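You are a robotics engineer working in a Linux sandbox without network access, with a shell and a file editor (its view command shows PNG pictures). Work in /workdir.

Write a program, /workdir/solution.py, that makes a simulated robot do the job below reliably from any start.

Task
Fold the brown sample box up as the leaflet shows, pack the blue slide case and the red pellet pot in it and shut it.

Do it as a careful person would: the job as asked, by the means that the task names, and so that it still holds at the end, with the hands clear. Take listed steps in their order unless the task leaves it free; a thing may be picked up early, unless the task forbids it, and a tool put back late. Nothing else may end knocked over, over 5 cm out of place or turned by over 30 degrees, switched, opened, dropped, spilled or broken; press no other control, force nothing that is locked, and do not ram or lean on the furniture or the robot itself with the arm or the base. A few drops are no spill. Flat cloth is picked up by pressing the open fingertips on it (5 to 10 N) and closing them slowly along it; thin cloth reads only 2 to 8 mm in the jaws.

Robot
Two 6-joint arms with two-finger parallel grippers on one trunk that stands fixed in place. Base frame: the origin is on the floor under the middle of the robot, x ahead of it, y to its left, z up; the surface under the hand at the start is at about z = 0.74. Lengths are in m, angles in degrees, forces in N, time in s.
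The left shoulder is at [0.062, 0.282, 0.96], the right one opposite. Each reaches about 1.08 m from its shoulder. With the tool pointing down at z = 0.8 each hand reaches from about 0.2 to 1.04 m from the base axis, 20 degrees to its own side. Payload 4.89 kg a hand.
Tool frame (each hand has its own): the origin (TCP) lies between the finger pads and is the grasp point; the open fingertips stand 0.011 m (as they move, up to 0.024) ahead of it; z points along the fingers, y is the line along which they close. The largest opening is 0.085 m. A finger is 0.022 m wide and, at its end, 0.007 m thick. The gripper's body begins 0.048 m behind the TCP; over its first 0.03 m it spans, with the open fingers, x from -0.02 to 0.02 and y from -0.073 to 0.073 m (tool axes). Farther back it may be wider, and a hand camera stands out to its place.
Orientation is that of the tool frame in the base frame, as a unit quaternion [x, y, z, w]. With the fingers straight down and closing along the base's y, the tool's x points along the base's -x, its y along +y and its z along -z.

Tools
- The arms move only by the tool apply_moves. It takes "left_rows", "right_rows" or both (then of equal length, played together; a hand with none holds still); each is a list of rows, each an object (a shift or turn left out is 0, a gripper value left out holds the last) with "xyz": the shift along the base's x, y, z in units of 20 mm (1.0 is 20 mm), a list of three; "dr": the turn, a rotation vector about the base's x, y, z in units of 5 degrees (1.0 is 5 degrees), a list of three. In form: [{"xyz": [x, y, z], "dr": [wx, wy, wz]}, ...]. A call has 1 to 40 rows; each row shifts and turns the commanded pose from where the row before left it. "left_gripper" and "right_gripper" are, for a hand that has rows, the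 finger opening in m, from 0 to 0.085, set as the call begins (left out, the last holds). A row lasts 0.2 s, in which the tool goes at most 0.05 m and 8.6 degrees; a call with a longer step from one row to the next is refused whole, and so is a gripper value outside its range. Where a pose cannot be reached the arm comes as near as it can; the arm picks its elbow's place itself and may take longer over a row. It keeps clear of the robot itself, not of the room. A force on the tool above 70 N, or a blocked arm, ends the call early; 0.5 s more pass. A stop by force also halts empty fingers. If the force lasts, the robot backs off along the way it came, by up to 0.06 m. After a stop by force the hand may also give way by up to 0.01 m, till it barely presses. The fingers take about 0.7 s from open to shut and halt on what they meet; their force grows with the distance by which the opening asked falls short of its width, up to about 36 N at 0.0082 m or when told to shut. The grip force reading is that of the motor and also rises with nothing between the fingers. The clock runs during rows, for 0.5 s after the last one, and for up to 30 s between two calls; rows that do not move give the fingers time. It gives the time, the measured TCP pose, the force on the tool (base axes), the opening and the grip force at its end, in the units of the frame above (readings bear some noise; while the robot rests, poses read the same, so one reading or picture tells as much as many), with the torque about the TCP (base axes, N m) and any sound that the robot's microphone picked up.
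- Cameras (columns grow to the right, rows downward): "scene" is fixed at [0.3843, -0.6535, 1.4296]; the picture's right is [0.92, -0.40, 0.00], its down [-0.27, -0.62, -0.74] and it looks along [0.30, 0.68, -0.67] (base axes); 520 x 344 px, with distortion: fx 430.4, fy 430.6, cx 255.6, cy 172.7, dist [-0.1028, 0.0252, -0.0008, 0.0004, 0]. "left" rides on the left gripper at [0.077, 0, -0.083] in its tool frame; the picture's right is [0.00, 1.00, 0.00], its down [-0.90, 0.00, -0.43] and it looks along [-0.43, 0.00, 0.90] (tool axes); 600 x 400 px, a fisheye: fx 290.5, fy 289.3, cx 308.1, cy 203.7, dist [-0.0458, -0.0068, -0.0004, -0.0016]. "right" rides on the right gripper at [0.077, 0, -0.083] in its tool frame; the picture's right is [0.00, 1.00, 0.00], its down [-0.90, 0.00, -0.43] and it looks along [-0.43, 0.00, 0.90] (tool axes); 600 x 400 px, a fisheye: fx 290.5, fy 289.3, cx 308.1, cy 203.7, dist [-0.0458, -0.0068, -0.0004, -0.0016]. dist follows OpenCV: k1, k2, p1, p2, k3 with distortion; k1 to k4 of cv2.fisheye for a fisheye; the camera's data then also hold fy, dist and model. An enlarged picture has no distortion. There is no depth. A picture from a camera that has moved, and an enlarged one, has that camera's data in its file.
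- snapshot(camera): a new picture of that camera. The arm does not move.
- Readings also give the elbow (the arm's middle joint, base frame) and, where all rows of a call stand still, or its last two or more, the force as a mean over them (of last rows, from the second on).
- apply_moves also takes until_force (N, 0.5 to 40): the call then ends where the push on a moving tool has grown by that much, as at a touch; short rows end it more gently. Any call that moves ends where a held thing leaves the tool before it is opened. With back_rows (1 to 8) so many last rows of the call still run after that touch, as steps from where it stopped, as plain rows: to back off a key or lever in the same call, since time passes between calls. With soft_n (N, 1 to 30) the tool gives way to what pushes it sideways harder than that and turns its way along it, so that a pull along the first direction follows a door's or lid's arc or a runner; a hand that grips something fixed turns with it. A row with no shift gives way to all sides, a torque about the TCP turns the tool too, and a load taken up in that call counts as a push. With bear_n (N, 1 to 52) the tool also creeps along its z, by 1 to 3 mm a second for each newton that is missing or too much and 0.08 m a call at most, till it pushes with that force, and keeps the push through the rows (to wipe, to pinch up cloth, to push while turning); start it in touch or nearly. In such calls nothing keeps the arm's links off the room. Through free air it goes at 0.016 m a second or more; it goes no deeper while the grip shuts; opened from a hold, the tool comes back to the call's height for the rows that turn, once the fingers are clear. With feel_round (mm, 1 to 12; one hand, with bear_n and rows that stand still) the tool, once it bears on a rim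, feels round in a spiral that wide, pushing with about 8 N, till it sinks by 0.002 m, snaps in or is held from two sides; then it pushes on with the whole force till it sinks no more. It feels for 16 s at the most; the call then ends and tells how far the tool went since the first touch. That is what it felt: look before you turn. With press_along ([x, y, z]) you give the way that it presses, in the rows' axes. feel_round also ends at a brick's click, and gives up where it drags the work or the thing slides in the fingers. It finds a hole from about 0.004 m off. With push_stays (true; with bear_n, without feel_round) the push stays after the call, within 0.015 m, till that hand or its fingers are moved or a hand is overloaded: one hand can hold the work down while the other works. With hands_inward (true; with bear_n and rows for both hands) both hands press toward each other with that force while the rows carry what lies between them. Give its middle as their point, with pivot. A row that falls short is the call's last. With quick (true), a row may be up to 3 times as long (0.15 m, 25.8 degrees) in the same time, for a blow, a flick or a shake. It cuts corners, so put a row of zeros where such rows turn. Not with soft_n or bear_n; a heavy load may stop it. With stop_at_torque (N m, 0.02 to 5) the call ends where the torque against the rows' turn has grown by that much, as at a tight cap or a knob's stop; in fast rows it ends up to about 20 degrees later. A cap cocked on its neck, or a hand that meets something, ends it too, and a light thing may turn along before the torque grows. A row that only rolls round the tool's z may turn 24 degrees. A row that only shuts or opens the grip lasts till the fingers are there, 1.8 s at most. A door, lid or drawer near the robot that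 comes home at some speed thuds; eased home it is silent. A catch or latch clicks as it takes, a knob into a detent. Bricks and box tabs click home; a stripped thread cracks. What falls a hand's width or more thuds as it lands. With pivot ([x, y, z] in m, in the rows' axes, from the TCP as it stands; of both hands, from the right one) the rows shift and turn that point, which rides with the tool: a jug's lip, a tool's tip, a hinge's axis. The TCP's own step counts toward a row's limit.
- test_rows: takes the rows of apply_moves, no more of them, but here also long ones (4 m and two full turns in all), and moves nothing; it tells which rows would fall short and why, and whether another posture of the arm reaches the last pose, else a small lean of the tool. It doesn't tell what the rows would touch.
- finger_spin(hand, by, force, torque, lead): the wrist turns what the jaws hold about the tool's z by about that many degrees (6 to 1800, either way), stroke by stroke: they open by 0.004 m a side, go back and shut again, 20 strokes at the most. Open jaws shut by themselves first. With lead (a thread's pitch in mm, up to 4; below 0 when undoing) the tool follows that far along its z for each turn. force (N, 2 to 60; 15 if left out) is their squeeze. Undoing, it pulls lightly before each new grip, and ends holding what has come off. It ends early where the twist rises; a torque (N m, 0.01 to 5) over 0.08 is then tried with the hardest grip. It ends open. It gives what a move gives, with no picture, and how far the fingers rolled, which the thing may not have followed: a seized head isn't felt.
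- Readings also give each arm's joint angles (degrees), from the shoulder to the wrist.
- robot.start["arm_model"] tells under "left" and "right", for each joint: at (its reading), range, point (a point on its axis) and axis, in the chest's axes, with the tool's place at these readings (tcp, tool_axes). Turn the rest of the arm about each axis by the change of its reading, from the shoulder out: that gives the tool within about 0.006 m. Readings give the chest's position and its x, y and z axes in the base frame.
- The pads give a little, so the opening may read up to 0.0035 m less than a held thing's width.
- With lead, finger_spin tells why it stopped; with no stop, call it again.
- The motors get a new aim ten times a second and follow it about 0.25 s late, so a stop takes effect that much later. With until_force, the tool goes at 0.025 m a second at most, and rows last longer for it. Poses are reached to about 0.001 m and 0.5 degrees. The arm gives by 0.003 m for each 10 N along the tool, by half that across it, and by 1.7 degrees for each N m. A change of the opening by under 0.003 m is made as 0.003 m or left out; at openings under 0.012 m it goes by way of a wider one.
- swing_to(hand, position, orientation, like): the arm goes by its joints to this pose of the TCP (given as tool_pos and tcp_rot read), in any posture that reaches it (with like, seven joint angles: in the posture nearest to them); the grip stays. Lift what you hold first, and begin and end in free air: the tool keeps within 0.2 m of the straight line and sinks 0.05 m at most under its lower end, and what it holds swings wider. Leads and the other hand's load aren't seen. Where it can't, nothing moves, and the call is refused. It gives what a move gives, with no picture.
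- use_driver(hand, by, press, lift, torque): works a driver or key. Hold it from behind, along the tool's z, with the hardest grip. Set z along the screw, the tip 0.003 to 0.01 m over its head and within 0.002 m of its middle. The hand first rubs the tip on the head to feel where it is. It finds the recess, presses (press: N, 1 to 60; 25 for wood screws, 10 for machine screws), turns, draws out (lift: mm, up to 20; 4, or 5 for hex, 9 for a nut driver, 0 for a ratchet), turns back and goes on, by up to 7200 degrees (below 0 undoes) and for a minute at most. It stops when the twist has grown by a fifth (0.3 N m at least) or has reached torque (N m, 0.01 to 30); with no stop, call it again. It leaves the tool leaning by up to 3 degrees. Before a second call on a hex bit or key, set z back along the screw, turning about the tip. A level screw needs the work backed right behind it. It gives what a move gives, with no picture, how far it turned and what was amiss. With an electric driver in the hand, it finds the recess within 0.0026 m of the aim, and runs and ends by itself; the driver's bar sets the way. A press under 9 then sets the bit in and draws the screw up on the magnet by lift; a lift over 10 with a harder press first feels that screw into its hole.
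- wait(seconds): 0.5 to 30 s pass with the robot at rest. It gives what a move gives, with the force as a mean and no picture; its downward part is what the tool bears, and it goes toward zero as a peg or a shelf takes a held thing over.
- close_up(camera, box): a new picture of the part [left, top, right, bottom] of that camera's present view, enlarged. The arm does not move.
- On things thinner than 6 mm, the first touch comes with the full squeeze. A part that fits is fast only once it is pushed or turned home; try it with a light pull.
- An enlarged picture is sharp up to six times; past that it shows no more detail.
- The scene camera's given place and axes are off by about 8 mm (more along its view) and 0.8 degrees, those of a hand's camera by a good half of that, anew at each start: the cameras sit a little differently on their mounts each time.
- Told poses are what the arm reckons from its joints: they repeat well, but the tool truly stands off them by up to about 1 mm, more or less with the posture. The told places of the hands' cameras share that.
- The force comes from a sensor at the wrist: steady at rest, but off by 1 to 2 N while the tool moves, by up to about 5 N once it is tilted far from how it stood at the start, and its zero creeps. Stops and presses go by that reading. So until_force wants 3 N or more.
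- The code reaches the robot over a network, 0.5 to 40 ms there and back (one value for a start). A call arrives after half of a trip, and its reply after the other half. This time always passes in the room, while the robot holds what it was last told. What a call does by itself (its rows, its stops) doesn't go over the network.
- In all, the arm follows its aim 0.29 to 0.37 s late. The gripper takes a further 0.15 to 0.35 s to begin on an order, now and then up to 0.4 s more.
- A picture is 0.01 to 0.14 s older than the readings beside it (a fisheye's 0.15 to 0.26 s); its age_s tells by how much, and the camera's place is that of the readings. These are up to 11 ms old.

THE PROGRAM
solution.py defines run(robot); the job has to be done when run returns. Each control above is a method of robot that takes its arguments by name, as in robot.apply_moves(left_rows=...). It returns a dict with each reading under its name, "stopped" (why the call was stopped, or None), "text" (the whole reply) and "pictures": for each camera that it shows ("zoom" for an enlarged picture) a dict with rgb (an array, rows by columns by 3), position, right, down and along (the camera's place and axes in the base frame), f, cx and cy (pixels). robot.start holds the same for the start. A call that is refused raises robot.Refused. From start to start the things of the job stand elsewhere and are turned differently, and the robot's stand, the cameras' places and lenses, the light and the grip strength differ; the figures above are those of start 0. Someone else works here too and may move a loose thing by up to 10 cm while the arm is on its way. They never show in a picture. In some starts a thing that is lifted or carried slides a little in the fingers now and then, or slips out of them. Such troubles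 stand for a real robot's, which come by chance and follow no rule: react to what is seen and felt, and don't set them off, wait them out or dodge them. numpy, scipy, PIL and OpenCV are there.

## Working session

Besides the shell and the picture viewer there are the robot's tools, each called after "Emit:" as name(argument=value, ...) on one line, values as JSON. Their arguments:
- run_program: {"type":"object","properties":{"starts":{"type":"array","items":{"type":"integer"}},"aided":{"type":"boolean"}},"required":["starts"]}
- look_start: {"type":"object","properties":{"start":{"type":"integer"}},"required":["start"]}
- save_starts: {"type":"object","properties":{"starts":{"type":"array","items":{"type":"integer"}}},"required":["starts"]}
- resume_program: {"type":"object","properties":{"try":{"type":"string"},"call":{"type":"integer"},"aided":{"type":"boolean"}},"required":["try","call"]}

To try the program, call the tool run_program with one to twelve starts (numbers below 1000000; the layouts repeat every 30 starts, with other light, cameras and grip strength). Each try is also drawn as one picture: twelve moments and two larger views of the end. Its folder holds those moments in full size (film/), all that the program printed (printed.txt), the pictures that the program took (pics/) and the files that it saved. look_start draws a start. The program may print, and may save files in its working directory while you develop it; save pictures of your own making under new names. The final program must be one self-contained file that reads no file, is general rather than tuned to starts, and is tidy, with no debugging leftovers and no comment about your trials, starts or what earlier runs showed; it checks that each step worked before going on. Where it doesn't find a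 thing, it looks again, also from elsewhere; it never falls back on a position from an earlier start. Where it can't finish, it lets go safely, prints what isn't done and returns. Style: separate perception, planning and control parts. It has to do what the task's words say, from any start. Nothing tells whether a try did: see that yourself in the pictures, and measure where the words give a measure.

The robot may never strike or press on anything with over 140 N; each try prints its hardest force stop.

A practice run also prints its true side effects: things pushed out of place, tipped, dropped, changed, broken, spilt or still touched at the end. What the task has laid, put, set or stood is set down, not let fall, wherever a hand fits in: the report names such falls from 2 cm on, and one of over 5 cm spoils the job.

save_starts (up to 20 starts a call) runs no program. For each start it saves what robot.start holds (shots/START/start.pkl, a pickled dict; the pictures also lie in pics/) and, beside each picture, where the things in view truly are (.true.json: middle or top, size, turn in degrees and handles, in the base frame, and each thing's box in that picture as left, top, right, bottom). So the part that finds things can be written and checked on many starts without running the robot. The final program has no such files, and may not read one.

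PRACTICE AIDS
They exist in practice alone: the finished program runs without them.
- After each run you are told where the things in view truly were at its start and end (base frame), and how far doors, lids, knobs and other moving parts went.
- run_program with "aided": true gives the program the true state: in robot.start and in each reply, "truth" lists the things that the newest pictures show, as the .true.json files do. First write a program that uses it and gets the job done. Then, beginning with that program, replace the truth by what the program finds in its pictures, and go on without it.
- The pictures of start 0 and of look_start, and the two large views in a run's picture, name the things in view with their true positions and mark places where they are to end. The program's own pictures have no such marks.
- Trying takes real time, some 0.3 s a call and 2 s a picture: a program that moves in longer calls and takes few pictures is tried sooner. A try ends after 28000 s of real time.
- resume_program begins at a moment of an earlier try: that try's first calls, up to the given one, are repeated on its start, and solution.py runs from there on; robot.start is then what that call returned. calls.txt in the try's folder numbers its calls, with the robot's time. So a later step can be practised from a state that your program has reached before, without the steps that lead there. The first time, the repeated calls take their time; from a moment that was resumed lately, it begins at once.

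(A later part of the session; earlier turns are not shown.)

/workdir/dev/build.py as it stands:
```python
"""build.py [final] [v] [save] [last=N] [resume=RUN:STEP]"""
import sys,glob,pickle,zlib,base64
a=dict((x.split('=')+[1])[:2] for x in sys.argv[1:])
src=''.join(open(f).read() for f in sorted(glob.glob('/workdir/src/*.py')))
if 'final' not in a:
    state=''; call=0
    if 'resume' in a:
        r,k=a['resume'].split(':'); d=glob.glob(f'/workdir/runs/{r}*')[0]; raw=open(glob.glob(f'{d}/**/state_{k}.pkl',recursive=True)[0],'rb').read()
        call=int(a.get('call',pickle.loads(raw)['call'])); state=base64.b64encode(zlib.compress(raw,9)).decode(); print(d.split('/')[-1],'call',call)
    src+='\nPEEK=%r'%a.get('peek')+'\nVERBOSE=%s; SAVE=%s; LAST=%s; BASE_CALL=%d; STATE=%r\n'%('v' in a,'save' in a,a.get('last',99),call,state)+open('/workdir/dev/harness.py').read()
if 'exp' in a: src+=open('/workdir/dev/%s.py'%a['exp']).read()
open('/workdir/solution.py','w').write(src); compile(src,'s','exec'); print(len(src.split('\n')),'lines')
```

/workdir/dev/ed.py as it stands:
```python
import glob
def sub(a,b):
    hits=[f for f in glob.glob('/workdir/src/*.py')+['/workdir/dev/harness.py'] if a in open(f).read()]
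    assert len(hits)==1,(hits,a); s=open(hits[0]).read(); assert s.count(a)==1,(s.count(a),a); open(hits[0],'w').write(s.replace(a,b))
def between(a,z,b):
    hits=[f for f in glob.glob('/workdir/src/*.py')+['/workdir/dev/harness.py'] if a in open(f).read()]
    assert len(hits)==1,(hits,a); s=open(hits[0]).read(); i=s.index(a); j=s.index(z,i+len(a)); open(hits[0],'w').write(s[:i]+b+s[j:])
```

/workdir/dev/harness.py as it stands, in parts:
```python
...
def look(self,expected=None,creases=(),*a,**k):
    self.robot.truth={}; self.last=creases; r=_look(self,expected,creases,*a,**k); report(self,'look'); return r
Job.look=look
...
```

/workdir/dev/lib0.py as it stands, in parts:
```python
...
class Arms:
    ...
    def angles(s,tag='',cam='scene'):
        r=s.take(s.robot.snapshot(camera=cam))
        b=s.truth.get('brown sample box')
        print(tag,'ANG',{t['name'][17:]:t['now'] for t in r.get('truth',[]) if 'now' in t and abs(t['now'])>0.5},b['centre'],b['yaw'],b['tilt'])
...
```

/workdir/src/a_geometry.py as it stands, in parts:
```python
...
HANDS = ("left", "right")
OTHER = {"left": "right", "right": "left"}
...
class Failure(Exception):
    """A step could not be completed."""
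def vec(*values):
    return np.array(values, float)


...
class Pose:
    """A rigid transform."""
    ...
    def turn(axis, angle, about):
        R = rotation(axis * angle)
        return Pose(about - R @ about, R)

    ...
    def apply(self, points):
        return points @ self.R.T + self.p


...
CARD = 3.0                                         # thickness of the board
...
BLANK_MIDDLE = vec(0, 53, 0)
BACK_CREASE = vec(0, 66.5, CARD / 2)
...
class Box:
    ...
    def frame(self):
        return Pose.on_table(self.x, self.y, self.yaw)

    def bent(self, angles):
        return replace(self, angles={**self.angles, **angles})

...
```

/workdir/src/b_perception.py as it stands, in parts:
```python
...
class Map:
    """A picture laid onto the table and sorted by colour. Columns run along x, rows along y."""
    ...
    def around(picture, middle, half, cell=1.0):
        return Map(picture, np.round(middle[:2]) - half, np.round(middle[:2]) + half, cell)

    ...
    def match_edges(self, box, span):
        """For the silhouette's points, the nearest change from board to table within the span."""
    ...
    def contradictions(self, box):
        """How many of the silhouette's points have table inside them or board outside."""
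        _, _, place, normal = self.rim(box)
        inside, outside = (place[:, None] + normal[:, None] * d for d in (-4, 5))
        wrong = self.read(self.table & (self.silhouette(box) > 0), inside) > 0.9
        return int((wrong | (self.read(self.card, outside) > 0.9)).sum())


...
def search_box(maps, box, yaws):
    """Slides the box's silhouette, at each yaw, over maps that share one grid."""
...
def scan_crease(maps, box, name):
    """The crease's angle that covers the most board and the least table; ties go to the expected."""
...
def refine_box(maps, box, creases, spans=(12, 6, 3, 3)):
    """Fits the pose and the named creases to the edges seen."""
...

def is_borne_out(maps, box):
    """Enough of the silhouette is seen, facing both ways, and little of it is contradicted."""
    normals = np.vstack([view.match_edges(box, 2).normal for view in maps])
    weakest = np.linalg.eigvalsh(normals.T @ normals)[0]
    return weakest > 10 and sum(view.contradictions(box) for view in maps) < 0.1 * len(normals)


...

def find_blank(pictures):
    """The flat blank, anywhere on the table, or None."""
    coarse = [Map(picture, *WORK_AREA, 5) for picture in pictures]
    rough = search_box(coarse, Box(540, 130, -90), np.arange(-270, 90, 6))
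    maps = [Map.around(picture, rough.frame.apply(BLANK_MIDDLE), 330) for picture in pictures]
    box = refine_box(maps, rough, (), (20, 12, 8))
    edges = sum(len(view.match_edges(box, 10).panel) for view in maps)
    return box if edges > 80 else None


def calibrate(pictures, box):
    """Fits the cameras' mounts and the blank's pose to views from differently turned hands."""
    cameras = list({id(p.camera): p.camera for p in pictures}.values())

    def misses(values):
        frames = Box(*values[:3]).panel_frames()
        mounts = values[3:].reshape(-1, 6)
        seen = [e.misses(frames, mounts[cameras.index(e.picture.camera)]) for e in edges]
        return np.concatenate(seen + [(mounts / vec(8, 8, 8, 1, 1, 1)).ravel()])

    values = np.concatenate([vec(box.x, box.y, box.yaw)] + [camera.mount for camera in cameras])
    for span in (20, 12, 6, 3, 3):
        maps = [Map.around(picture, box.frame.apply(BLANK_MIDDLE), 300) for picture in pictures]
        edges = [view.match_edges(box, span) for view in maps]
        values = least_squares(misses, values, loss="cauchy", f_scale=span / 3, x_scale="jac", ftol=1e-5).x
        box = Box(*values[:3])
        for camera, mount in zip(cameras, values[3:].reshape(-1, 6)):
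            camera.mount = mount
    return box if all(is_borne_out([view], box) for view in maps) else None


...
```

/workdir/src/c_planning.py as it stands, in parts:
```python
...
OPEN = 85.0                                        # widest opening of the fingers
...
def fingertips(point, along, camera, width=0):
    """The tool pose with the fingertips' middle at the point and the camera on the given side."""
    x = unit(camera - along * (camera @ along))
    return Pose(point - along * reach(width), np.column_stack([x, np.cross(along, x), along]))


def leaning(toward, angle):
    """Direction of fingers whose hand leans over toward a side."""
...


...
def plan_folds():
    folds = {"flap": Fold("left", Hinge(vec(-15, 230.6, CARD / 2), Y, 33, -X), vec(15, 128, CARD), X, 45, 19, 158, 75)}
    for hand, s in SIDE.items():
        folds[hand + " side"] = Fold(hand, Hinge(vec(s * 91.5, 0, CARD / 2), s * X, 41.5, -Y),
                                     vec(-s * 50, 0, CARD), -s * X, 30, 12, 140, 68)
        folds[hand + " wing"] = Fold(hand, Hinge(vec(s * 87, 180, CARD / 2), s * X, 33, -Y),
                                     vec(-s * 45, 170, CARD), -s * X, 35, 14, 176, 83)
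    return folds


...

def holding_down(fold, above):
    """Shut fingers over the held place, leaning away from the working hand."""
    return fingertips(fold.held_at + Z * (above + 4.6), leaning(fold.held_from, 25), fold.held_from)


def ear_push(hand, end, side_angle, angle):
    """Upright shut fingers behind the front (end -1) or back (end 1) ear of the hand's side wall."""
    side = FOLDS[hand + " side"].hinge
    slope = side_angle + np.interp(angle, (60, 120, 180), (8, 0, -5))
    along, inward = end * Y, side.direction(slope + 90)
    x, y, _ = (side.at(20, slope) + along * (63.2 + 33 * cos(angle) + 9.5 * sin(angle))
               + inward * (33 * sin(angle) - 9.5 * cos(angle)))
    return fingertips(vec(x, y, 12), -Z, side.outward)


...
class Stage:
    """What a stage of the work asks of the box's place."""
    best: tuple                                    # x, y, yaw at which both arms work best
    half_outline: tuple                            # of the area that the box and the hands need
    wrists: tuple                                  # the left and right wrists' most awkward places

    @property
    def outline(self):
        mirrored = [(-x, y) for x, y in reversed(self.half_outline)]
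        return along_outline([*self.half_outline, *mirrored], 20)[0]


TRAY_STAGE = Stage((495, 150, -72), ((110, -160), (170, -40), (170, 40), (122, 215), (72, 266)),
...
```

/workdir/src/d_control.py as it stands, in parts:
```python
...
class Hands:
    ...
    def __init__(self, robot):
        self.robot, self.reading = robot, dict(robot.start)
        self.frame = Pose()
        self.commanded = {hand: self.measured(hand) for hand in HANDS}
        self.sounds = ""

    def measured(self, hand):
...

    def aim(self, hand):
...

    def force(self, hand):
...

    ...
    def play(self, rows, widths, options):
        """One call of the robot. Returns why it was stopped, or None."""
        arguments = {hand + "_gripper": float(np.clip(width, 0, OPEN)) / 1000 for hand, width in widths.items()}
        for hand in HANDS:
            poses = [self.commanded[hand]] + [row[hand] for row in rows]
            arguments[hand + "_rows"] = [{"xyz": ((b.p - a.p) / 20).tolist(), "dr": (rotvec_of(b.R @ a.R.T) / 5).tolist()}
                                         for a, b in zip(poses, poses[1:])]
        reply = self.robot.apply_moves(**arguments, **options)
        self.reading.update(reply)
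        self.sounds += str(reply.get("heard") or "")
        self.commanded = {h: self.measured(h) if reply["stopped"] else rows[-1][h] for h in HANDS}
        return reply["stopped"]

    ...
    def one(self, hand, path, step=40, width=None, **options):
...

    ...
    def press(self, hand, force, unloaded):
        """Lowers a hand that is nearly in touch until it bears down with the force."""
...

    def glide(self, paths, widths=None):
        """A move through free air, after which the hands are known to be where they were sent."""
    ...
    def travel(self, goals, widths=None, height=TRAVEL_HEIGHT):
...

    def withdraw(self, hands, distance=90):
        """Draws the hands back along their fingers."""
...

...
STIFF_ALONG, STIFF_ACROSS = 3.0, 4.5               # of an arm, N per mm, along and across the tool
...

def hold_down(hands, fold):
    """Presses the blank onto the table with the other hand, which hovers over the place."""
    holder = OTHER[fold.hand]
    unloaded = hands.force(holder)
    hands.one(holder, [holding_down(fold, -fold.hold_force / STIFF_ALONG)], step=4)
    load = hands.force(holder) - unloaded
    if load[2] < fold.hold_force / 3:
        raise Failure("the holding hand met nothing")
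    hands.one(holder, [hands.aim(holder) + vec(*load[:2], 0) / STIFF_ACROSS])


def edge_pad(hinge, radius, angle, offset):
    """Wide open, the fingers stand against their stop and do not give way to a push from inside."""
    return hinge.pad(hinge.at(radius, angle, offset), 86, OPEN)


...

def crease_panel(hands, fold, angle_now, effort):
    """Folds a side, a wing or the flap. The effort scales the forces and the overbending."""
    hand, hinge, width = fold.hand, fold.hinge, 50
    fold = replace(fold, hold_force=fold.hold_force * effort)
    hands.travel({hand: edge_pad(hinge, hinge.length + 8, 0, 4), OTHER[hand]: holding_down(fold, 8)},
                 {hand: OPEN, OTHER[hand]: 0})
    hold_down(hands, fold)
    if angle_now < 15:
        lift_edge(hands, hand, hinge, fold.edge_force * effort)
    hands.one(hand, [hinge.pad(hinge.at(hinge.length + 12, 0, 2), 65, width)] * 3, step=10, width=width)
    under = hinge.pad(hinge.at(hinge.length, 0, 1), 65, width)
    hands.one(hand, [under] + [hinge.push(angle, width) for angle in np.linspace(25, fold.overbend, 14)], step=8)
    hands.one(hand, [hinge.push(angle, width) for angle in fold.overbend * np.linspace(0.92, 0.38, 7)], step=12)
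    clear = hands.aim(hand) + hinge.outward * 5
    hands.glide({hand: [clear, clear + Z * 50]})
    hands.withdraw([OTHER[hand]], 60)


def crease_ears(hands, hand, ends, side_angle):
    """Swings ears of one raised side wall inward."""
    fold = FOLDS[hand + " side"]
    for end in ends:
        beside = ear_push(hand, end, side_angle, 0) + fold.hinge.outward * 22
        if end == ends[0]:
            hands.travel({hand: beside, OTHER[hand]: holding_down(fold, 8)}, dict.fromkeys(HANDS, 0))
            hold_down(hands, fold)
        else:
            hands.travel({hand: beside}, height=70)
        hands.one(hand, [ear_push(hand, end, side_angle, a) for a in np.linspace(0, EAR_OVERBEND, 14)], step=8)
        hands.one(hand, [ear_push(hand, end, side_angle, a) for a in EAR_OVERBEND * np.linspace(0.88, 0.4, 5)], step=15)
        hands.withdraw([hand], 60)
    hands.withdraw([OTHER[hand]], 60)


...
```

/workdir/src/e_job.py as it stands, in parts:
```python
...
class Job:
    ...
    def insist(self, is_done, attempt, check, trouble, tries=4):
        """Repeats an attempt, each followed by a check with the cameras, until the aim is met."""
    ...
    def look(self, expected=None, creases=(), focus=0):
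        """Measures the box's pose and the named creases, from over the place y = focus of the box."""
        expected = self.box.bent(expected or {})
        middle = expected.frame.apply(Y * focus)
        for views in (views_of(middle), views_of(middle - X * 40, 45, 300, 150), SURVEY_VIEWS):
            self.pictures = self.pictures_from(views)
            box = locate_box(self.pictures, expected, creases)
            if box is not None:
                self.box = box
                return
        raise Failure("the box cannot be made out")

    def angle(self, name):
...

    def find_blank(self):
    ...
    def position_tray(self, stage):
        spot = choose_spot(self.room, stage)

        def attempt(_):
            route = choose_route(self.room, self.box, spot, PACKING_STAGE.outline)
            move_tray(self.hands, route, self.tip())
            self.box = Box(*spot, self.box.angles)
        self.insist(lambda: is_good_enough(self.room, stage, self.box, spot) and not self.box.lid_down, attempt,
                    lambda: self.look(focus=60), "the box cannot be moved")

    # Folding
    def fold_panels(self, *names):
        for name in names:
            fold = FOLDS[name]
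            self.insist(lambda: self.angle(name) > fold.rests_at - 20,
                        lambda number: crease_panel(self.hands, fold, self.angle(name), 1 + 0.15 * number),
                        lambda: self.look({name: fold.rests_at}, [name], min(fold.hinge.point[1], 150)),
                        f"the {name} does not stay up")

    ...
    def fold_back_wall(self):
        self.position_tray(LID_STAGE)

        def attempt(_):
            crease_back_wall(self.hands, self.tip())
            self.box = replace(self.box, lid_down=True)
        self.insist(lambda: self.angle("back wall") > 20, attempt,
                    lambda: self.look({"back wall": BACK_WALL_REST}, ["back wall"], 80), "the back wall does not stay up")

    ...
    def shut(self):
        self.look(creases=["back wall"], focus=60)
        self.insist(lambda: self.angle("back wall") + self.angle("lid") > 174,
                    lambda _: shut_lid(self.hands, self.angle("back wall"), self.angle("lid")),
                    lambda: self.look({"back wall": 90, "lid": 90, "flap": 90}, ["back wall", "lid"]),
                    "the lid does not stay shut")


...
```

```bash
cd /workdir; python3 - <<'E'
import sys; sys.path.insert(0,'dev')
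from ed import *
between('def is_borne_out(maps, box):','def find_blank(pictures)','''def support(maps, box):
    """How much of the silhouette is confirmed; 0 unless it is seen both ways and hardly contradicted."""
    normals = np.vstack([view.match_edges(box, 2).normal for view in maps])
    weakest = np.linalg.eigvalsh(normals.T @ normals)[0]
    return max(0, len(normals) - 10 * sum(view.contradictions(box) for view in maps)) * (weakest > 10)


def fit_box(pictures, box, creases, searching):
    """The best fit that can be reached from a guess, and its support."""
    if searching:
        coarse = [Map.around(picture, box.frame.apply(BLANK_MIDDLE), 440, 4) for picture in pictures]
        box = search_box(coarse, box, box.yaw + np.arange(-48, 49, 4))
    maps = [Map.around(picture, box.frame.apply(BLANK_MIDDLE), 330) for picture in pictures]
    box = refine_box(maps, box, (), (12, 6))
    for name in creases:
        box = scan_crease(maps, box, name)
    box = refine_box(maps, box, creases, (8, 4, 3))
    return box, support(maps, box)


def locate_box(pictures, expected, creases=()):
    """The box near its expected place, with the named creases measured, or None."""
    guesses = [expected]
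    if expected.can_rock:
        guesses.append(replace(expected, lid_down=not expected.lid_down))
    for searching in (False, True):
        box, score = max((fit_box(pictures, guess, creases, searching) for guess in guesses), key=lambda fit: fit[1])
        if score > 0:
            return box
    return None


''')
sub('all(is_borne_out([view], box) for view in maps)','all(support([view], box) for view in maps)')
sub('''    def bent(self, angles):''','''    @property
    def can_rock(self):
        """With its back wall half up, the box lies on either side of the back crease."""
        return 10 < self.angles.get("back wall", 0) < 70

    def bent(self, angles):''')
sub('''        expected = self.box.bent(expected or {})
''','''        expected = self.box.bent(expected or {})
        if expected.can_rock:
            creases = list(dict.fromkeys(["back wall", *creases]))
''')
between('def holding_down(fold, above):','def ear_push','''def holding_down(fold, above, slope=0):
    """Shut fingers over the held place, leaning away from the working hand; a lid may stand at a slope."""
    place = Pose.turn(X, slope, BACK_CREASE).apply(fold.held_at)
    return fingertips(place + Z * (above + 4.6 + 6.5 * np.tan(np.radians(slope))), leaning(fold.held_from, 25), fold.held_from)


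''')
between('def hold_down(hands, fold):','def edge_pad','''def hold_down(hands, fold, slope=0):
    """Presses the blank onto the table with the other hand, which hovers over the place."""
    holder = OTHER[fold.hand]
    unloaded = hands.force(holder)
    rocking = [holding_down(fold, 0, angle) for angle in np.arange(slope, 0, -6)]
    hands.one(holder, rocking + [holding_down(fold, -fold.hold_force / STIFF_ALONG)], step=6)
    if (hands.force(holder) - unloaded)[2] < fold.hold_force / 4:
        raise Failure("the holding hand met nothing")
    hands.press(holder, fold.hold_force, unloaded)
    hands.one(holder, [hands.aim(holder) + (hands.force(holder) - unloaded) * (1, 1, 0) / STIFF_ACROSS])


def stop_holding(hands, fold, slope=0):
    """The holding hand rises, and lets a raised lid follow it gently."""
    rocking = [holding_down(fold, 0, angle) for angle in np.arange(0, slope, 6)]
    hands.one(OTHER[fold.hand], rocking + [holding_down(fold, 10, slope)], step=8)
    hands.withdraw([OTHER[fold.hand]], 50)


''')
between('def crease_panel(hands','    if angle_now < 15:','''def crease_panel(hands, fold, angle_now, slope, effort):
    """Folds a side, a wing or the flap. The lid may be raised to the slope; the effort scales the forces."""
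    hand, hinge, width = fold.hand, fold.hinge, 50
    fold = replace(fold, hold_force=fold.hold_force * effort)
    beside = edge_pad(hinge, hinge.length + 8, 0, 4)
    hands.travel({hand: beside + Z * 4 * slope, OTHER[hand]: holding_down(fold, 10, slope)},
                 {hand: OPEN, OTHER[hand]: 0})
    hold_down(hands, fold, slope)
    if slope:
        hands.glide({hand: [beside]})
''')
sub('''    hands.glide({hand: [clear, clear + Z * 50]})
    hands.withdraw([OTHER[hand]], 60)
''','''    hands.glide({hand: [clear, clear + Z * (50 + 2 * slope)]})
    stop_holding(hands, fold, slope)
''')
sub('''        hands.withdraw([hand], 60)
    hands.withdraw([OTHER[hand]], 60)
''','''        hands.withdraw([hand], 60)
    stop_holding(hands, fold)
''')
sub('crease_panel(self.hands, fold, self.angle(name), 1 + 0.15 * number),','crease_panel(self.hands, fold, self.angle(name), self.angle("back wall"),\n                                                    1 + 0.15 * number),')
sub('vec(15, 128, CARD), X, 45, 19,','vec(15, 128, CARD), X, 35, 19,')
sub('-s * X, 30, 12, 140, 68)','-s * X, 27, 12, 140, 68)')
sub('-s * X, 35, 14, 176, 83)','-s * X, 29, 14, 176, 83)')
sub('''        self.commanded = {hand: self.measured(hand) for hand in HANDS}
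        for hand in HANDS:
            if 1.5 < self.width(hand) < OPEN - 15:''','''        for hand in HANDS:
            if 1.5 < self.width(hand) < 25:''')
sub('self.insist(lambda: self.angle("back wall") > 20, attempt,','self.insist(lambda: self.angle("back wall") > 23, attempt,')
sub('''        self.look(creases=["back wall"], focus=60)
''','''        self.look(focus=60)
''')
sub("self.robot.truth={}; self.last=creases;","self.robot.truth={}; self.last=list(dict.fromkeys(['back wall',*creases]));")
E
python3 dev/build.py v save resume=044_start5:6 2>/dev/null || echo nostate; ls runs/044_start5/state* runs/044_start9/state*; grep "^== " runs/044_start5/log.txt runs/044_start9/log.txt | cut -c1-100
```

```text
nostate
runs/044_start5/state_0.pkl
runs/044_start5/state_1.pkl
runs/044_start5/state_2.pkl
runs/044_start5/state_3.pkl
runs/044_start5/state_4.pkl
runs/044_start5/state_5.pkl
runs/044_start9/state_0.pkl
runs/044_start9/state_1.pkl
runs/044_start9/state_2.pkl
runs/044_start9/state_3.pkl
runs/044_start9/state_4.pkl
runs/044_start9/state_5.pkl
runs/044_start9/state_6.pkl
runs/044_start5/log.txt:== 0 find the blank (call 0, 0 s real)
runs/044_start5/log.txt:== 1 slide the blank to where both hands reach it (call 9, 18 s real)
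runs/044_start5/log.txt:== 2 fold the sides up (call 30, 110 s real)
runs/044_start5/log.txt:== 3 fold the ears in (call 82, 243 s real)
runs/044_start5/log.txt:== 4 fold the front wall up and over (call 110, 333 s real)
runs/044_start5/log.txt:== 5 fold the back wall up (call 149, 469 s real)
runs/044_start9/log.txt:== 0 find the blank (call 0, 0 s real)
runs/044_start9/log.txt:== 1 slide the blank to where both hands reach it (call 9, 17 s real)
runs/044_start9/log.txt:== 2 fold the sides up (call 23, 73 s real)
runs/044_start9/log.txt:== 3 fold the ears in (call 61, 178 s real)
runs/044_start9/log.txt:== 4 fold the front wall up and over (call 89, 263 s real)
runs/044_start9/log.txt:== 5 fold the back wall up (call 128, 396 s real)
runs/044_start9/log.txt:== 6 fold the lid's wings and flap (call 152, 470 s real)
```

```bash
cd /workdir; python3 dev/build.py v save
```

```text
1493 lines
```

Emit:
run_program(starts=[5,10,11,12], aided=true)

```text
start 5: the program ran to its end; ended at 700 s after 367 calls; force stops 3, the hardest at 90 N; side effects: none; picture: runs/045_start5/film.png
truly, at the start (base frame, m): brown sample box middle [0.502, 0.227, 0.741], turned 6.0 degrees; blue slide case middle [0.458, -0.103, 0.753], turned 131.0 degrees; brown sample box inside top [0.501, 0.229, 0.743], turned 6.0 degrees; red pellet pot middle [0.518, -0.057, 0.753], turned 117.0 degrees; brown sample box right back ear middle [0.603, 0.326, 0.741], turned to 0.0 degrees (shut 90.0, open 0.0); brown sample box back wall middle [0.492, 0.314, 0.741], turned to -0.0 degrees (shut 90.0, open 0.0); brown sample box right lid wing middle [0.584, 0.409, 0.741], turned to 0.0 degrees (shut 90.0, open 0.0); brown sample box lid middle [0.483, 0.396,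 0.741], turned to 0.0 degrees (shut 90.0, open 0.0); brown sample box right side middle [0.613, 0.24, 0.741], turned to 0.0 degrees (shut 90.0, open 0.0); grey sample tray middle [0.49, -0.078, 0.744], turned 127.0 degrees; brown sample box lid flap middle [0.475, 0.473, 0.741], turned to 0.0 degrees (shut 90.0, open 0.0); brown sample box left lid wing middle [0.381, 0.387, 0.741], turned to 0.0 degrees (shut 90.0, open 0.0); brown sample box left back ear middle [0.381, 0.301, 0.741], turned to 0.0 degrees (shut 90.0, open 0.0); brown sample box left side middle [0.39, 0.215, 0.741], turned to 0.0 degrees (shut 90.0, open 0.0); brown sample box front wall middle [0.511, 0.141, 0.741], turned to -0.0 degrees (shut 90.0, open 0.0); brown sample box right front ear middle [0.623, 0.151, 0.741], turned to -0.0 degrees (shut 90.0, open 0.0)
truly, at the end (base frame, m): brown sample box inside top [0.522, 0.128, 0.743], turned 0.0 degrees; brown sample box wall top middle [0.522, 0.063, 0.783], turned to 89.9 degrees (shut 90.0, open 0.0); brown sample box front wall middle [0.522, 0.06, 0.762], turned to 89.2 degrees (shut 90.0, open 0.0); brown sample box back wall middle [0.521, 0.193, 0.762], turned to 90.0 degrees (shut 90.0, open 0.0); brown sample box lid flap middle [0.522, 0.07, 0.764], turned to 89.2 degrees (shut 90.0, open 0.0); brown sample box inner wall middle [0.522, 0.067, 0.762], turned to 89.1 degrees (shut 90.0, open 0.0); brown sample box lid middle [0.522, 0.132, 0.781], turned to 91.0 degrees (shut 90.0, open 0.0); grey sample tray middle [0.49, -0.078, 0.744], turned 127.0 degrees; brown sample box left lid wing middle [0.434, 0.129, 0.766], turned to 87.2 degrees (shut 90.0, open 0.0); brown sample box right side middle [0.613, 0.127, 0.762],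 turned to 89.0 degrees (shut 90.0, open 0.0); brown sample box left side middle [0.43, 0.126, 0.762], turned to 89.3 degrees (shut 90.0, open 0.0); sample box leaflet middle [0.887, 0.018, 0.873], turned -95.0 degrees
truly, parts that move: brown sample box right back ear turns from 90 (shut) to 0 (open) degrees: 0 at the start, 0 to 161.2 on the way, 89.5 at the end; brown sample box back wall turns from 90 (shut) to 0 (open) degrees: -0 at the start, -0.2 to 90.6 on the way, 90 at the end; brown sample box right lid wing turns from 90 (shut) to 0 (open) degrees: 0 at the start, 0 to 156.6 on the way, 87.2 at the end; brown sample box lid turns from 90 (shut) to 0 (open) degrees: 0 at the start, -1.7 to 91 on the way, 91 at the end; brown sample box right side turns from 90 (shut) to 0 (open) degrees: 0 at the start, 0 to 132.1 on the way, 89 at the end; brown sample box lid flap turns from 90 (shut) to 0 (open) degrees: 0 at the start, 0 to 144.8 on the way, 89.2 at the end; brown sample box left lid wing turns from 90 (shut) to 0 (open) degrees: 0 at the start, 0 to 161.5 on the way, 87.2 at the end; brown sample box left back ear turns from 90 (shut) to 0 (open) degrees: 0 at the start, -0.2 to 158 on the way, 89.5 at the end
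[32] Trying again: the panel's edge slipped off the pad
[46] Trying again: the panel's edge slipped off the pad
[79] Trying again: the panel's edge slipped off the pad
[347] Trying again: stopped in row 2 (right hand): the force on the tool passed its limit at 90 N (the readings are from after the stop) (hand on the other arm); the commanded 
[353] Trying again: stopped in row 2 (right hand): the force on the tool passed its limit at 86 N (the readings are from after the stop) (hand on the other arm); the commanded 
[360] Trying again: stopped in row 2 (right hand): the force on the tool passed its limit at 88 N (the readings are from after the stop) (hand on the other arm); the commanded 
[364] Gave up: the lid does not stay shut. Not done: shut the lid
[367] END FW 89 BW 90 LID 91 FLAP 89 RW 87 IW 89 WT 90 LBE 90 RBE 90 LFE 90 RFE 90

start 10: the program ran to its end; ended at 582 s after 296 calls; force stops 0; side effects: none; picture: runs/045_start10/film.png
truly, at the start (base frame, m): brown sample box middle [0.519, 0.138, 0.741], turned 160.0 degrees; blue slide case middle [0.536, -0.27, 0.753], turned 139.0 degrees; brown sample box inside top [0.518, 0.136, 0.743], turned 160.0 degrees; red pellet pot middle [0.589, -0.217, 0.753], turned 125.0 degrees; brown sample box left front ear middle [0.655, 0.182, 0.741], turned to -0.0 degrees (shut 90.0, open 0.0); brown sample box inner wall middle [0.566, 0.264, 0.741], turned to 0.0 degrees (shut 90.0, open 0.0); brown sample box wall top middle [0.557, 0.242, 0.741], turned to -0.0 degrees (shut 90.0, open 0.0); brown sample box front wall middle [0.549, 0.219, 0.741], turned to -0.0 degrees (shut 90.0, open 0.0); brown sample box left side middle [0.624, 0.099, 0.741], turned to 0.0 degrees (shut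 90.0, open 0.0); grey sample tray middle [0.564, -0.241, 0.744], turned 135.0 degrees; brown sample box right front ear middle [0.445, 0.26, 0.741], turned to -0.0 degrees (shut 90.0, open 0.0); brown sample box left back ear middle [0.594, 0.017, 0.741], turned to 0.0 degrees (shut 90.0, open 0.0); yellow lens cloth middle [0.63, -0.482, 0.762], its own corners [[0.596, -0.402, 0.741], [0.586, -0.474, 0.758], [0.646, -0.615, 0.741], [0.599, -0.499, 0.768]], 18% lying open; brown sample box right side middle [0.414, 0.176, 0.741], turned to 0.0 degrees (shut 90.0, open 0.0); sample box leaflet middle [0.875, -0.065, 0.873], turned -82.0 degrees; brown sample box left lid wing middle [0.555, -0.059, 0.741], turned to 0.0 degrees (shut 90.0, open 0.0)
truly, at the end (base frame, m): brown sample box inside top [0.521, 0.1, 0.743], turned -1.0 degrees; brown sample box wall top middle [0.52, 0.035, 0.783], turned to 90.5 degrees (shut 90.0, open 0.0); brown sample box front wall middle [0.52, 0.032, 0.762], turned to 89.3 degrees (shut 90.0, open 0.0); brown sample box lid flap middle [0.52, 0.042, 0.764], turned to 89.5 degrees (shut 90.0, open 0.0); brown sample box back wall middle [0.522, 0.165, 0.762], turned to 90.4 degrees (shut 90.0, open 0.0); brown sample box inner wall middle [0.52, 0.039, 0.762], turned to 88.5 degrees (shut 90.0, open 0.0); brown sample box lid middle [0.521, 0.103, 0.781], turned to 90.8 degrees (shut 90.0, open 0.0); brown sample box left lid wing middle [0.433, 0.102, 0.766], turned to 87.2 degrees (shut 90.0, open 0.0); brown sample box left side middle [0.429, 0.1, 0.762], turned to 89.1 degrees (shut 90.0, open 0.0); brown sample box right side middle [0.613, 0.097, 0.762], turned to 89.1 degrees (shut 90.0, open 0.0); grey sample tray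 middle [0.564, -0.241, 0.744], turned 135.0 degrees; sample box leaflet middle [0.875, -0.065, 0.873], turned -82.0 degrees
truly, parts that move: brown sample box left front ear turns from 90 (shut) to 0 (open) degrees: -0 at the start, -0.4 to 159.1 on the way, 89.5 at the end; brown sample box inner wall turns from 90 (shut) to 0 (open) degrees: 0 at the start, 0 to 108.8 on the way, 88.5 at the end; brown sample box wall top turns from 90 (shut) to 0 (open) degrees: -0 at the start, -0.1 to 98.5 on the way, 90.5 at the end; brown sample box front wall turns from 90 (shut) to 0 (open) degrees: -0 at the start, -0 to 91.5 on the way, 89.3 at the end; brown sample box left side turns from 90 (shut) to 0 (open) degrees: 0 at the start, 0 to 134.3 on the way, 89.1 at the end; brown sample box right front ear turns from 90 (shut) to 0 (open) degrees: -0 at the start, -0 to 157.7 on the way, 89.5 at the end; brown sample box left back ear turns from 90 (shut) to 0 (open) degrees: 0 at the start, -0.4 to 157.7 on the way, 89.8 at the end; brown sample box right side turns from 90 (shut) to 0 (open) degrees: 0 at the start, 0 to 133.1 on the way, 89.1 at the end
[293] The box is folded, packed and shut.
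[296] END FW 89 BW 90 LID 91 FLAP 90 LW 87 RW 87 IW 88 WT 90 LBE 90 RBE 90 LFE 90 RFE 90

start 11: the program ran to its end; ended at 613 s after 318 calls; force stops 1, the hardest at 84 N; side effects: none; picture: runs/045_start11/film.png
truly, at the start (base frame, m): brown sample box middle [0.624, 0.006, 0.741], turned -33.0 degrees; blue slide case middle [0.634, -0.3, 0.753], turned -127.0 degrees; brown sample box inside top [0.625, 0.008, 0.743], turned -33.0 degrees; red pellet pot middle [0.578, -0.251, 0.753], turned -141.0 degrees; brown sample box left side middle [0.53, 0.067, 0.741], turned to 0.0 degrees (shut 90.0, open 0.0); brown sample box left back ear middle [0.577, 0.139, 0.741], turned to 0.0 degrees (shut 90.0, open 0.0); brown sample box left front ear middle [0.482, -0.008, 0.741], turned to -0.0 degrees (shut 90.0, open 0.0); brown sample box back wall middle [0.671, 0.08, 0.741], turned to -0.0 degrees (shut 90.0, open 0.0); grey sample tray middle [0.604, -0.274, 0.744], turned -131.0 degrees; brown sample box left lid wing middle [0.631, 0.206, 0.741], turned to 0.0 degrees (shut 90.0, open 0.0); brown sample box front wall middle [0.577, -0.067, 0.741], turned to -0.0 degrees (shut 90.0, open 0.0); brown sample box wall top middle [0.564, -0.087, 0.741], turned to -0.0 degrees (shut 90.0, open 0.0); brown sample box lid middle [0.716, 0.149, 0.741], turned to 0.0 degrees (shut 90.0, open 0.0); brown sample box inner wall middle [0.551, -0.107, 0.741], turned to 0.0 degrees (shut 90.0, open 0.0); brown sample box right side middle [0.719, -0.054, 0.741], turned to 0.0 degrees (shut 90.0, open 0.0); brown sample box right back ear middle [0.765, 0.019, 0.741], turned to 0.0 degrees (shut 90.0, open 0.0)
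truly, at the end (base frame, m): brown sample box inside top [0.541, 0.101, 0.743], turned 0.0 degrees; brown sample box wall top middle [0.542, 0.036, 0.783], turned to 88.6 degrees (shut 90.0, open 0.0); brown sample box back wall middle [0.54, 0.166, 0.762], turned to 90.4 degrees (shut 90.0, open 0.0); brown sample box front wall middle [0.542, 0.033, 0.762], turned to 89.2 degrees (shut 90.0, open 0.0); brown sample box lid flap middle [0.541, 0.043, 0.764], turned to 89.8 degrees (shut 90.0, open 0.0); brown sample box inner wall middle [0.541, 0.04, 0.763], turned to 90.4 degrees (shut 90.0, open 0.0); brown sample box lid middle [0.541, 0.104, 0.782], turned to 90.5 degrees (shut 90.0, open 0.0); brown sample box left lid wing middle [0.453, 0.101, 0.766], turned to 87.2 degrees (shut 90.0, open 0.0); brown sample box right side middle [0.633, 0.1, 0.762], turned to 89.0 degrees (shut 90.0, open 0.0); brown sample box left side middle [0.449, 0.099, 0.762], turned to 89.3 degrees (shut 90.0, open 0.0); grey sample tray middle [0.604, -0.274, 0.744], turned -131.0 degrees
truly, parts that move: brown sample box left side turns from 90 (shut) to 0 (open) degrees: 0 at the start, 0 to 134.9 on the way, 89.3 at the end; brown sample box left back ear turns from 90 (shut) to 0 (open) degrees: 0 at the start, -1.3 to 156.9 on the way, 89.8 at the end; brown sample box left front ear turns from 90 (shut) to 0 (open) degrees: -0 at the start, -1.3 to 155.8 on the way, 89.5 at the end; brown sample box back wall turns from 90 (shut) to 0 (open) degrees: -0 at the start, -0.1 to 90.6 on the way, 90.4 at the end; brown sample box left lid wing turns from 90 (shut) to 0 (open) degrees: 0 at the start, 0 to 159.3 on the way, 87.2 at the end; brown sample box front wall turns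 from 90 (shut) to 0 (open) degrees: -0 at the start, -0 to 91.6 on the way, 89.2 at the end; brown sample box wall top turns from 90 (shut) to 0 (open) degrees: -0 at the start, -0 to 98.4 on the way, 88.6 at the end; brown sample box lid turns from 90 (shut) to 0 (open) degrees: 0 at the start, -0.8 to 90.5 on the way, 90.5 at the end
[27] Trying again: the panel's edge slipped off the pad
[311] Trying again: stopped in row 2 (left hand): the force on the tool passed its limit at 84 N (the readings are from after the stop) (hand on the other arm); the commanded p
[315] The box is folded, packed and shut.
[318] END FW 89 BW 90 LID 90 FLAP 90 LW 87 RW 87 IW 90 WT 89 LBE 90 RBE 90 LFE 90 RFE 90

start 12: the program ran to its end; ended at 677 s after 334 calls; force stops 5, the hardest at 80 N; side effects: none; picture: runs/045_start12/film.png
truly, at the start (base frame, m): brown sample box middle [0.442, 0.245, 0.741], turned 18.0 degrees; blue slide case middle [0.551, -0.086, 0.753], turned 176.0 degrees; brown sample box inside top [0.441, 0.246, 0.743], turned 18.0 degrees; red pellet pot middle [0.562, -0.012, 0.753], turned 162.0 degrees; brown sample box right side middle [0.548, 0.28, 0.741], turned to 0.0 degrees (shut 90.0, open 0.0); brown sample box right back ear middle [0.521, 0.362, 0.741], turned to 0.0 degrees (shut 90.0, open 0.0); grey sample tray middle [0.556, -0.047, 0.744], turned 172.0 degrees; brown sample box right front ear middle [0.576, 0.196, 0.741], turned to -0.0 degrees (shut 90.0, open 0.0); brown sample box right lid wing middle [0.484, 0.44, 0.741], turned to 0.0 degrees (shut 90.0, open 0.0); brown sample box back wall middle [0.414, 0.327, 0.741], turned to -0.0 degrees (shut 90.0, open 0.0); brown sample box front wall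 middle [0.469, 0.162, 0.741], turned to -0.0 degrees (shut 90.0, open 0.0); brown sample box lid middle [0.388, 0.405, 0.741], turned to 0.0 degrees (shut 90.0, open 0.0); brown sample box inner wall middle [0.484, 0.117, 0.741], turned to 0.0 degrees (shut 90.0, open 0.0); brown sample box wall top middle [0.477, 0.139, 0.741], turned to -0.0 degrees (shut 90.0, open 0.0); brown sample box lid flap middle [0.364, 0.479, 0.741], turned to 0.0 degrees (shut 90.0, open 0.0); sample box leaflet middle [0.872, 0.104, 0.873], turned -72.0 degrees
truly, at the end (base frame, m): brown sample box inside top [0.521, 0.162, 0.743], turned 0.0 degrees; brown sample box wall top middle [0.521, 0.097, 0.783], turned to 90.2 degrees (shut 90.0, open 0.0); brown sample box front wall middle [0.521, 0.094, 0.762], turned to 89.3 degrees (shut 90.0, open 0.0); brown sample box lid flap middle [0.521, 0.104, 0.764], turned to 89.9 degrees (shut 90.0, open 0.0); brown sample box inner wall middle [0.521, 0.101, 0.762], turned to 88.8 degrees (shut 90.0, open 0.0); brown sample box back wall middle [0.521, 0.227, 0.762], turned to 90.4 degrees (shut 90.0, open 0.0); brown sample box lid middle [0.521, 0.165, 0.782], turned to 90.4 degrees (shut 90.0, open 0.0); brown sample box left lid wing middle [0.433, 0.163, 0.766], turned to 87.2 degrees (shut 90.0, open 0.0); grey sample tray middle [0.556, -0.047, 0.744], turned 172.0 degrees; brown sample box left side middle [0.429, 0.16, 0.762], turned to 89.3 degrees (shut 90.0, open 0.0); brown sample box right side middle [0.613, 0.161, 0.762], turned to 89.0 degrees (shut 90.0, open 0.0); sample box leaflet middle [0.872, 0.104, 0.873], turned -72.0 degrees
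truly, parts that move: brown sample box right side turns from 90 (shut) to 0 (open) degrees: 0 at the start, 0 to 134.1 on the way, 89 at the end; brown sample box right back ear turns from 90 (shut) to 0 (open) degrees: 0 at the start, 0 to 158.7 on the way, 89.8 at the end; brown sample box right front ear turns from 90 (shut) to 0 (open) degrees: -0 at the start, -0 to 156.9 on the way, 89.5 at the end; brown sample box right lid wing turns from 90 (shut) to 0 (open) degrees: 0 at the start, 0 to 158.5 on the way, 87.2 at the end; brown sample box back wall turns from 90 (shut) to 0 (open) degrees: -0 at the start, -0.2 to 90.6 on the way, 90.4 at the end; brown sample box front wall turns from 90 (shut) to 0 (open) degrees: -0 at the start, -0 to 91.3 on the way, 89.3 at the end; brown sample box lid turns from 90 (shut) to 0 (open) degrees: 0 at the start, -1.4 to 90.4 on the way, 90.4 at the end; brown sample box inner wall turns from 90 (shut) to 0 (open) degrees: 0 at the start, 0 to 108.7 on the way, 88.8 at the end
[12] Trying again: stopped in row 4 (left hand): the force on the tool passed its limit at 75 N (the readings are from after the stop); the commanded pose is now the measured 
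[19] Trying again: stopped in row 7 (left hand): the force on the tool passed its limit at 80 N (the readings are from after the stop); the commanded pose is now the measured 
[26] Trying again: stopped in row 5 (left hand): the force on the tool passed its limit at 70 N (the readings are from after the stop); the commanded pose is now the measured 
[33] Trying again: stopped in row 5 (left hand): the force on the tool passed its limit at 70 N (the readings are from after the stop); the commanded pose is now the measured 
[40] Trying again: stopped in row 6 (left hand): the force on the tool passed its limit at 74 N (the readings are from after the stop); the commanded pose is now the measured 
[331] The box is folded, packed and shut.
[334] END FW 89 BW 90 LID 90 FLAP 90 LW 87 RW 87 IW 89 WT 90 LBE 90 RBE 90 LFE 90 RFE 90
```

```bash
cd /workdir; echo "## 5"; sed -n '/== 10/,$p' runs/045_start5/log.txt | cut -c1-165 | head -19;  echo "## 11"; sed -n '/== 10/,$p' runs/045_start11/log.txt | cut -c1-165 | head -18; echo "## 12"; sed -n '1,/== 2/p' runs/045_start12/log.txt | cut -c1-165 | head -24
```

```text
## 5
== 10 shut the lid (call 328, 796 s real)
[331] look [521.7 127.3   0.4] err [ 0.5 -2.9  0.4] tilt 0 | BW 31 | true LS 89 RS 89 FW 89 BW 32 FLAP 73 LW 85 RW 83 IW 89 WT 90 LFE 90 RFE 90
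    [332] l [ -0.4 244.9  71.2] e[-0.4 -0.6  0.3] F[-0.5  0.7  3.4] w0.0 r [ -0.8 -65.6  53.4] e[-0.8  0.5 -0.6] F[ 1.6  0.4 -1.2] w0.0
    [333] r [  0.2 -65.8  44.5] e[0.3 0.1 0.3] F[ 1.4  0.3 -1.2] w0.0
    [334] l [ -0.   30.2 136.9] e[-0.1 -0.5  0.6] F[0.3 2.4 3. ] w0.0
    [335] l [ -0.5 -16.8  87.8] e[-0.5  0.4 -0.2] F[-0.2  2.1  2.9] w0.0
    [336] r [  0.  -88.2  58. ] e[0.  0.1 0.6] F[ 2.4  1.  -2.6] w0.0
    [337] l [ -0.1 -22.5  75.2] e[-0.1  0.4 -0.1] F[-0.8  1.   2.6] w0.0
    [338] r [  0.5 -56.9  55.6] e[ 0.5 -0.6  0.2] F[ 1.7 -1.3 -2.9] w0.0
    [339] l [  0.  -25.7  64.8] e[-0.   0.6  1.3] F[0.4 3.7 5.6] w0.0
    [340] r [   0.6 -113.6   74.3] e[ 0.6 -0.4 -0.1] F[ 1.5  1.1 -2.2] w0.0
    [341] l [ -0.2 -28.4  43.7] e[-0.2  0.2  0.2] F[-0.1  0.2  3.6] w0.0
    [342] l [-0.3 -7.9 99.3] e[-0.3  0.2 -0.6] F[-0.5  0.4  1.5] w0.0 r [   0.9 -165.5  105.2] e[ 0.9 -0.3  0.8] F[ 1.8  1.5 -2.2] w0.0
[345] look [521.7 126.2   0.6] err [ 0.1 -0.4  0.2] tilt 0 | BW 89 LID 84 | true FW 89 BW 90 LID 91 FLAP 89 RW 87 IW 89 WT 90 LBE 90 RBE 90 LFE 90 RFE 90
    [346] l [ -0.1 -65.2  63.3] e[  0.   10.1 -12.1] F[  3.9  37.8 -28.6] w0.0 r [  1.8 -75.8  67.5] e[  1.7 -10.4  12.7] F[ -3.1 -36.1  28.1] w0.0
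  [347] stopped: stopped in row 2 (right hand): the force on the tool passed its limit at 90 N (the readings are from after the stop) (hand on the other arm); the co
  [347] NOTE stops so far: 1, the hardest at 90 N
Trying again: stopped in row 2 (right hand): the force on the tool passed its limit at 90 N (the readings are from after the stop) (hand on the other arm); the comma
  [348] NOTE stops so far: 1, the hardest at 90 N
## 11
== 10 shut the lid (call 292, 711 s real)
[295] look [541.  100.3   0.3] err [-0.2 -0.3  0.1] tilt 0 | BW 33 | true LS 89 RS 89 FW 89 BW 33 FLAP 75 LW 83 RW 82 IW 90 WT 89 LFE 90 RFE 90
    [296] l [  0.4 242.8  76.6] e[ 0.6 -0.5  0.2] F[-0.7 -1.6  0.5] w0.0 r [ -0.4 -66.4  54.8] e[-0.4 -0.3  0.8] F[ 0.2  0.6 -0.1] w0.0
    [297] r [  0.8 -65.7  43.9] e[ 0.8  0.4 -0.1] F[0.6 0.2 0.3] w0.0
    [298] l [ -0.2  31.6 137.3] e[-0.2  0.9  0.9] F[-0.9  0.9  1.1] w0.0
    [299] l [ -0.2 -16.1  88.3] e[-0.3  1.1  0.3] F[0.3 0.5 1.9] w0.0
    [300] r [  0.5 -88.3  58. ] e[ 0.4 -0.1  0.6] F[ 0.3  1.3 -0.9] w0.0
    [301] l [ -0.3 -21.8  75.8] e[-0.4  1.   0.5] F[0.  0.4 1.9] w0.0
    [302] r [  0.3 -57.1  56.1] e[ 0.3 -0.9  0.7] F[-0.1 -0.9 -1.2] w0.0
    [303] l [ -0.2 -24.9  65.1] e[-0.3  1.4  1.6] F[-0.6  2.5  4.2] w0.0
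    [304] r [   0.5 -113.9   75.1] e[ 0.5 -0.7  0.7] F[0.  1.1 0.2] w0.0
    [305] l [ -0.6 -27.9  44.2] e[-0.7  0.8  0.7] F[-0.9 -1.1  3. ] w0.0
    [306] l [ -0.6  -8.2 100.5] e[-0.7 -0.1  0.6] F[-0.3 -0.6 -0.4] w0.0 r [   0.4 -165.7  104.8] e[ 0.4 -0.5  0.4] F[ 0.4  1.  -0.5] w0.0
[309] look [541.5  98.7   0.5] err [ 0.5 -0.7 -0.4] tilt 0 | BW 88 LID 86 | true FW 89 BW 90 LID 90 FLAP 90 LW 87 RW 87 IW 90 WT 89 LBE 90 RBE 90 LFE 90 RFE 90
    [310] l [ -0.4 -65.4  62.2] e[ -0.3   9.7 -11.3] F[  2.   35.3 -24.2] w0.0 r [  2.9 -76.3  66.3] e[  2.9 -10.9  11.6] F[ -2.7 -34.9  24.5] w0.0
  [311] stopped: stopped in row 2 (left hand): the force on the tool passed its limit at 84 N (the readings are from after the stop) (hand on the other arm); the com
  [311] NOTE stops so far: 1, the hardest at 84 N
Trying again: stopped in row 2 (left hand): the force on the tool passed its limit at 84 N (the readings are from after the stop) (hand on the other arm); the comman
## 12
== 0 find the blank (call 0, 0 s real)
[9] found [440.9 244.5  18.4] err [-1.2 -0.1 -0.1] tilt 0 |  | true 
  edge 280.0 mounts [ 1.6  3.  -5.2 -0.  -0.5 -0. ] [ 3.6 -1.1  3.2 -0.1  0.2 -0.1] spots [445. 230. -60.] [405. 150. -66.] [520. 160.   0.]
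== 1 slide the blank to where both hands reach it (call 9, 17 s real)
    [10] l [363.7 477.3   9.5] e[0.  0.1 0.5] F[ 0.5  0.7 -0.2] w0.0 r [481.4 121.    9.8] e[-0.4 -0.3  0.8] F[-0.3 -0.5  0.3] w0.0
    [11] l [363.4 477.1   2.9] e[-0.3 -0.1  3.9] F[-2.2 -1.4 13.2] w0.0 r [481.7 121.1   3.3] e[-0.2 -0.1  4.3] F[-3. -2.  8.] w0.0
  [12] stopped: stopped in row 4 (left hand): the force on the tool passed its limit at 75 N (the readings are from after the stop); the commanded pose is now the me
  [12] NOTE stops so far: 1, the hardest at 75 N
Trying again: stopped in row 4 (left hand): the force on the tool passed its limit at 75 N (the readings are from after the stop); the commanded pose is now the meas
  [13] NOTE stops so far: 1, the hardest at 75 N
    [13] l [369.  478.7  92.8] e[-0.2  0.2 -0.5] F[-0.6  0.1 -0.7] w0.0 r [480.  120.1  93. ] e[ 0.8 -0.4 -0.7] F[-0.4 -0.9 -0.3] w0.0
  [14] NOTE stops so far: 1, the hardest at 75 N
[16] look [440.  243.9  17.8] err [-0.7  0.4 -0.1] tilt 0 |  | true 
  [17] NOTE stops so far: 1, the hardest at 75 N
    [17] l [365.8 476.2   9.6] e[ 0.5 -1.1  0.6] F[-0.4  0.1 -0.2] w0.0 r [479.9 120.3   9.3] e[0.2 0.1 0.3] F[-0.3 -0.9  0.3] w0.0
  [18] NOTE stops so far: 1, the hardest at 75 N
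    [18] l [365.6 477.6   3.1] e[0.2 0.3 4.1] F[-1.8 -1.1 13.3] w0.0 r [479.7 120.8   3.4] e[-0.1  0.7  4.4] F[0.1 1.4 7.1] w0.0
  [19] stopped: stopped in row 7 (left hand): the force on the tool passed its limit at 80 N (the readings are from after the stop); the commanded pose is now the me
  [19] NOTE stops so far: 2, the hardest at 80 N
Trying again: stopped in row 7 (left hand): the force on the tool passed its limit at 80 N (the readings are from after the stop); the commanded pose is now the meas
  [20] NOTE stops so far: 2, the hardest at 80 N
    [20] l [391.3 479.9  92.8] e[-0.5 -0.1 -0.6] F[-0.2  0.9  0. ] w0.0 r [466.9 113.2  93.2] e[ 0.5 -0.6 -0.4] F[-0.3 -0.8  0. ] w0.0
  [21] NOTE stops so far: 2, the hardest at 80 N
[23] look [436.2 239.8  13.7] err [-0.8  0.1 -0.1] tilt 0 |  | true 
```

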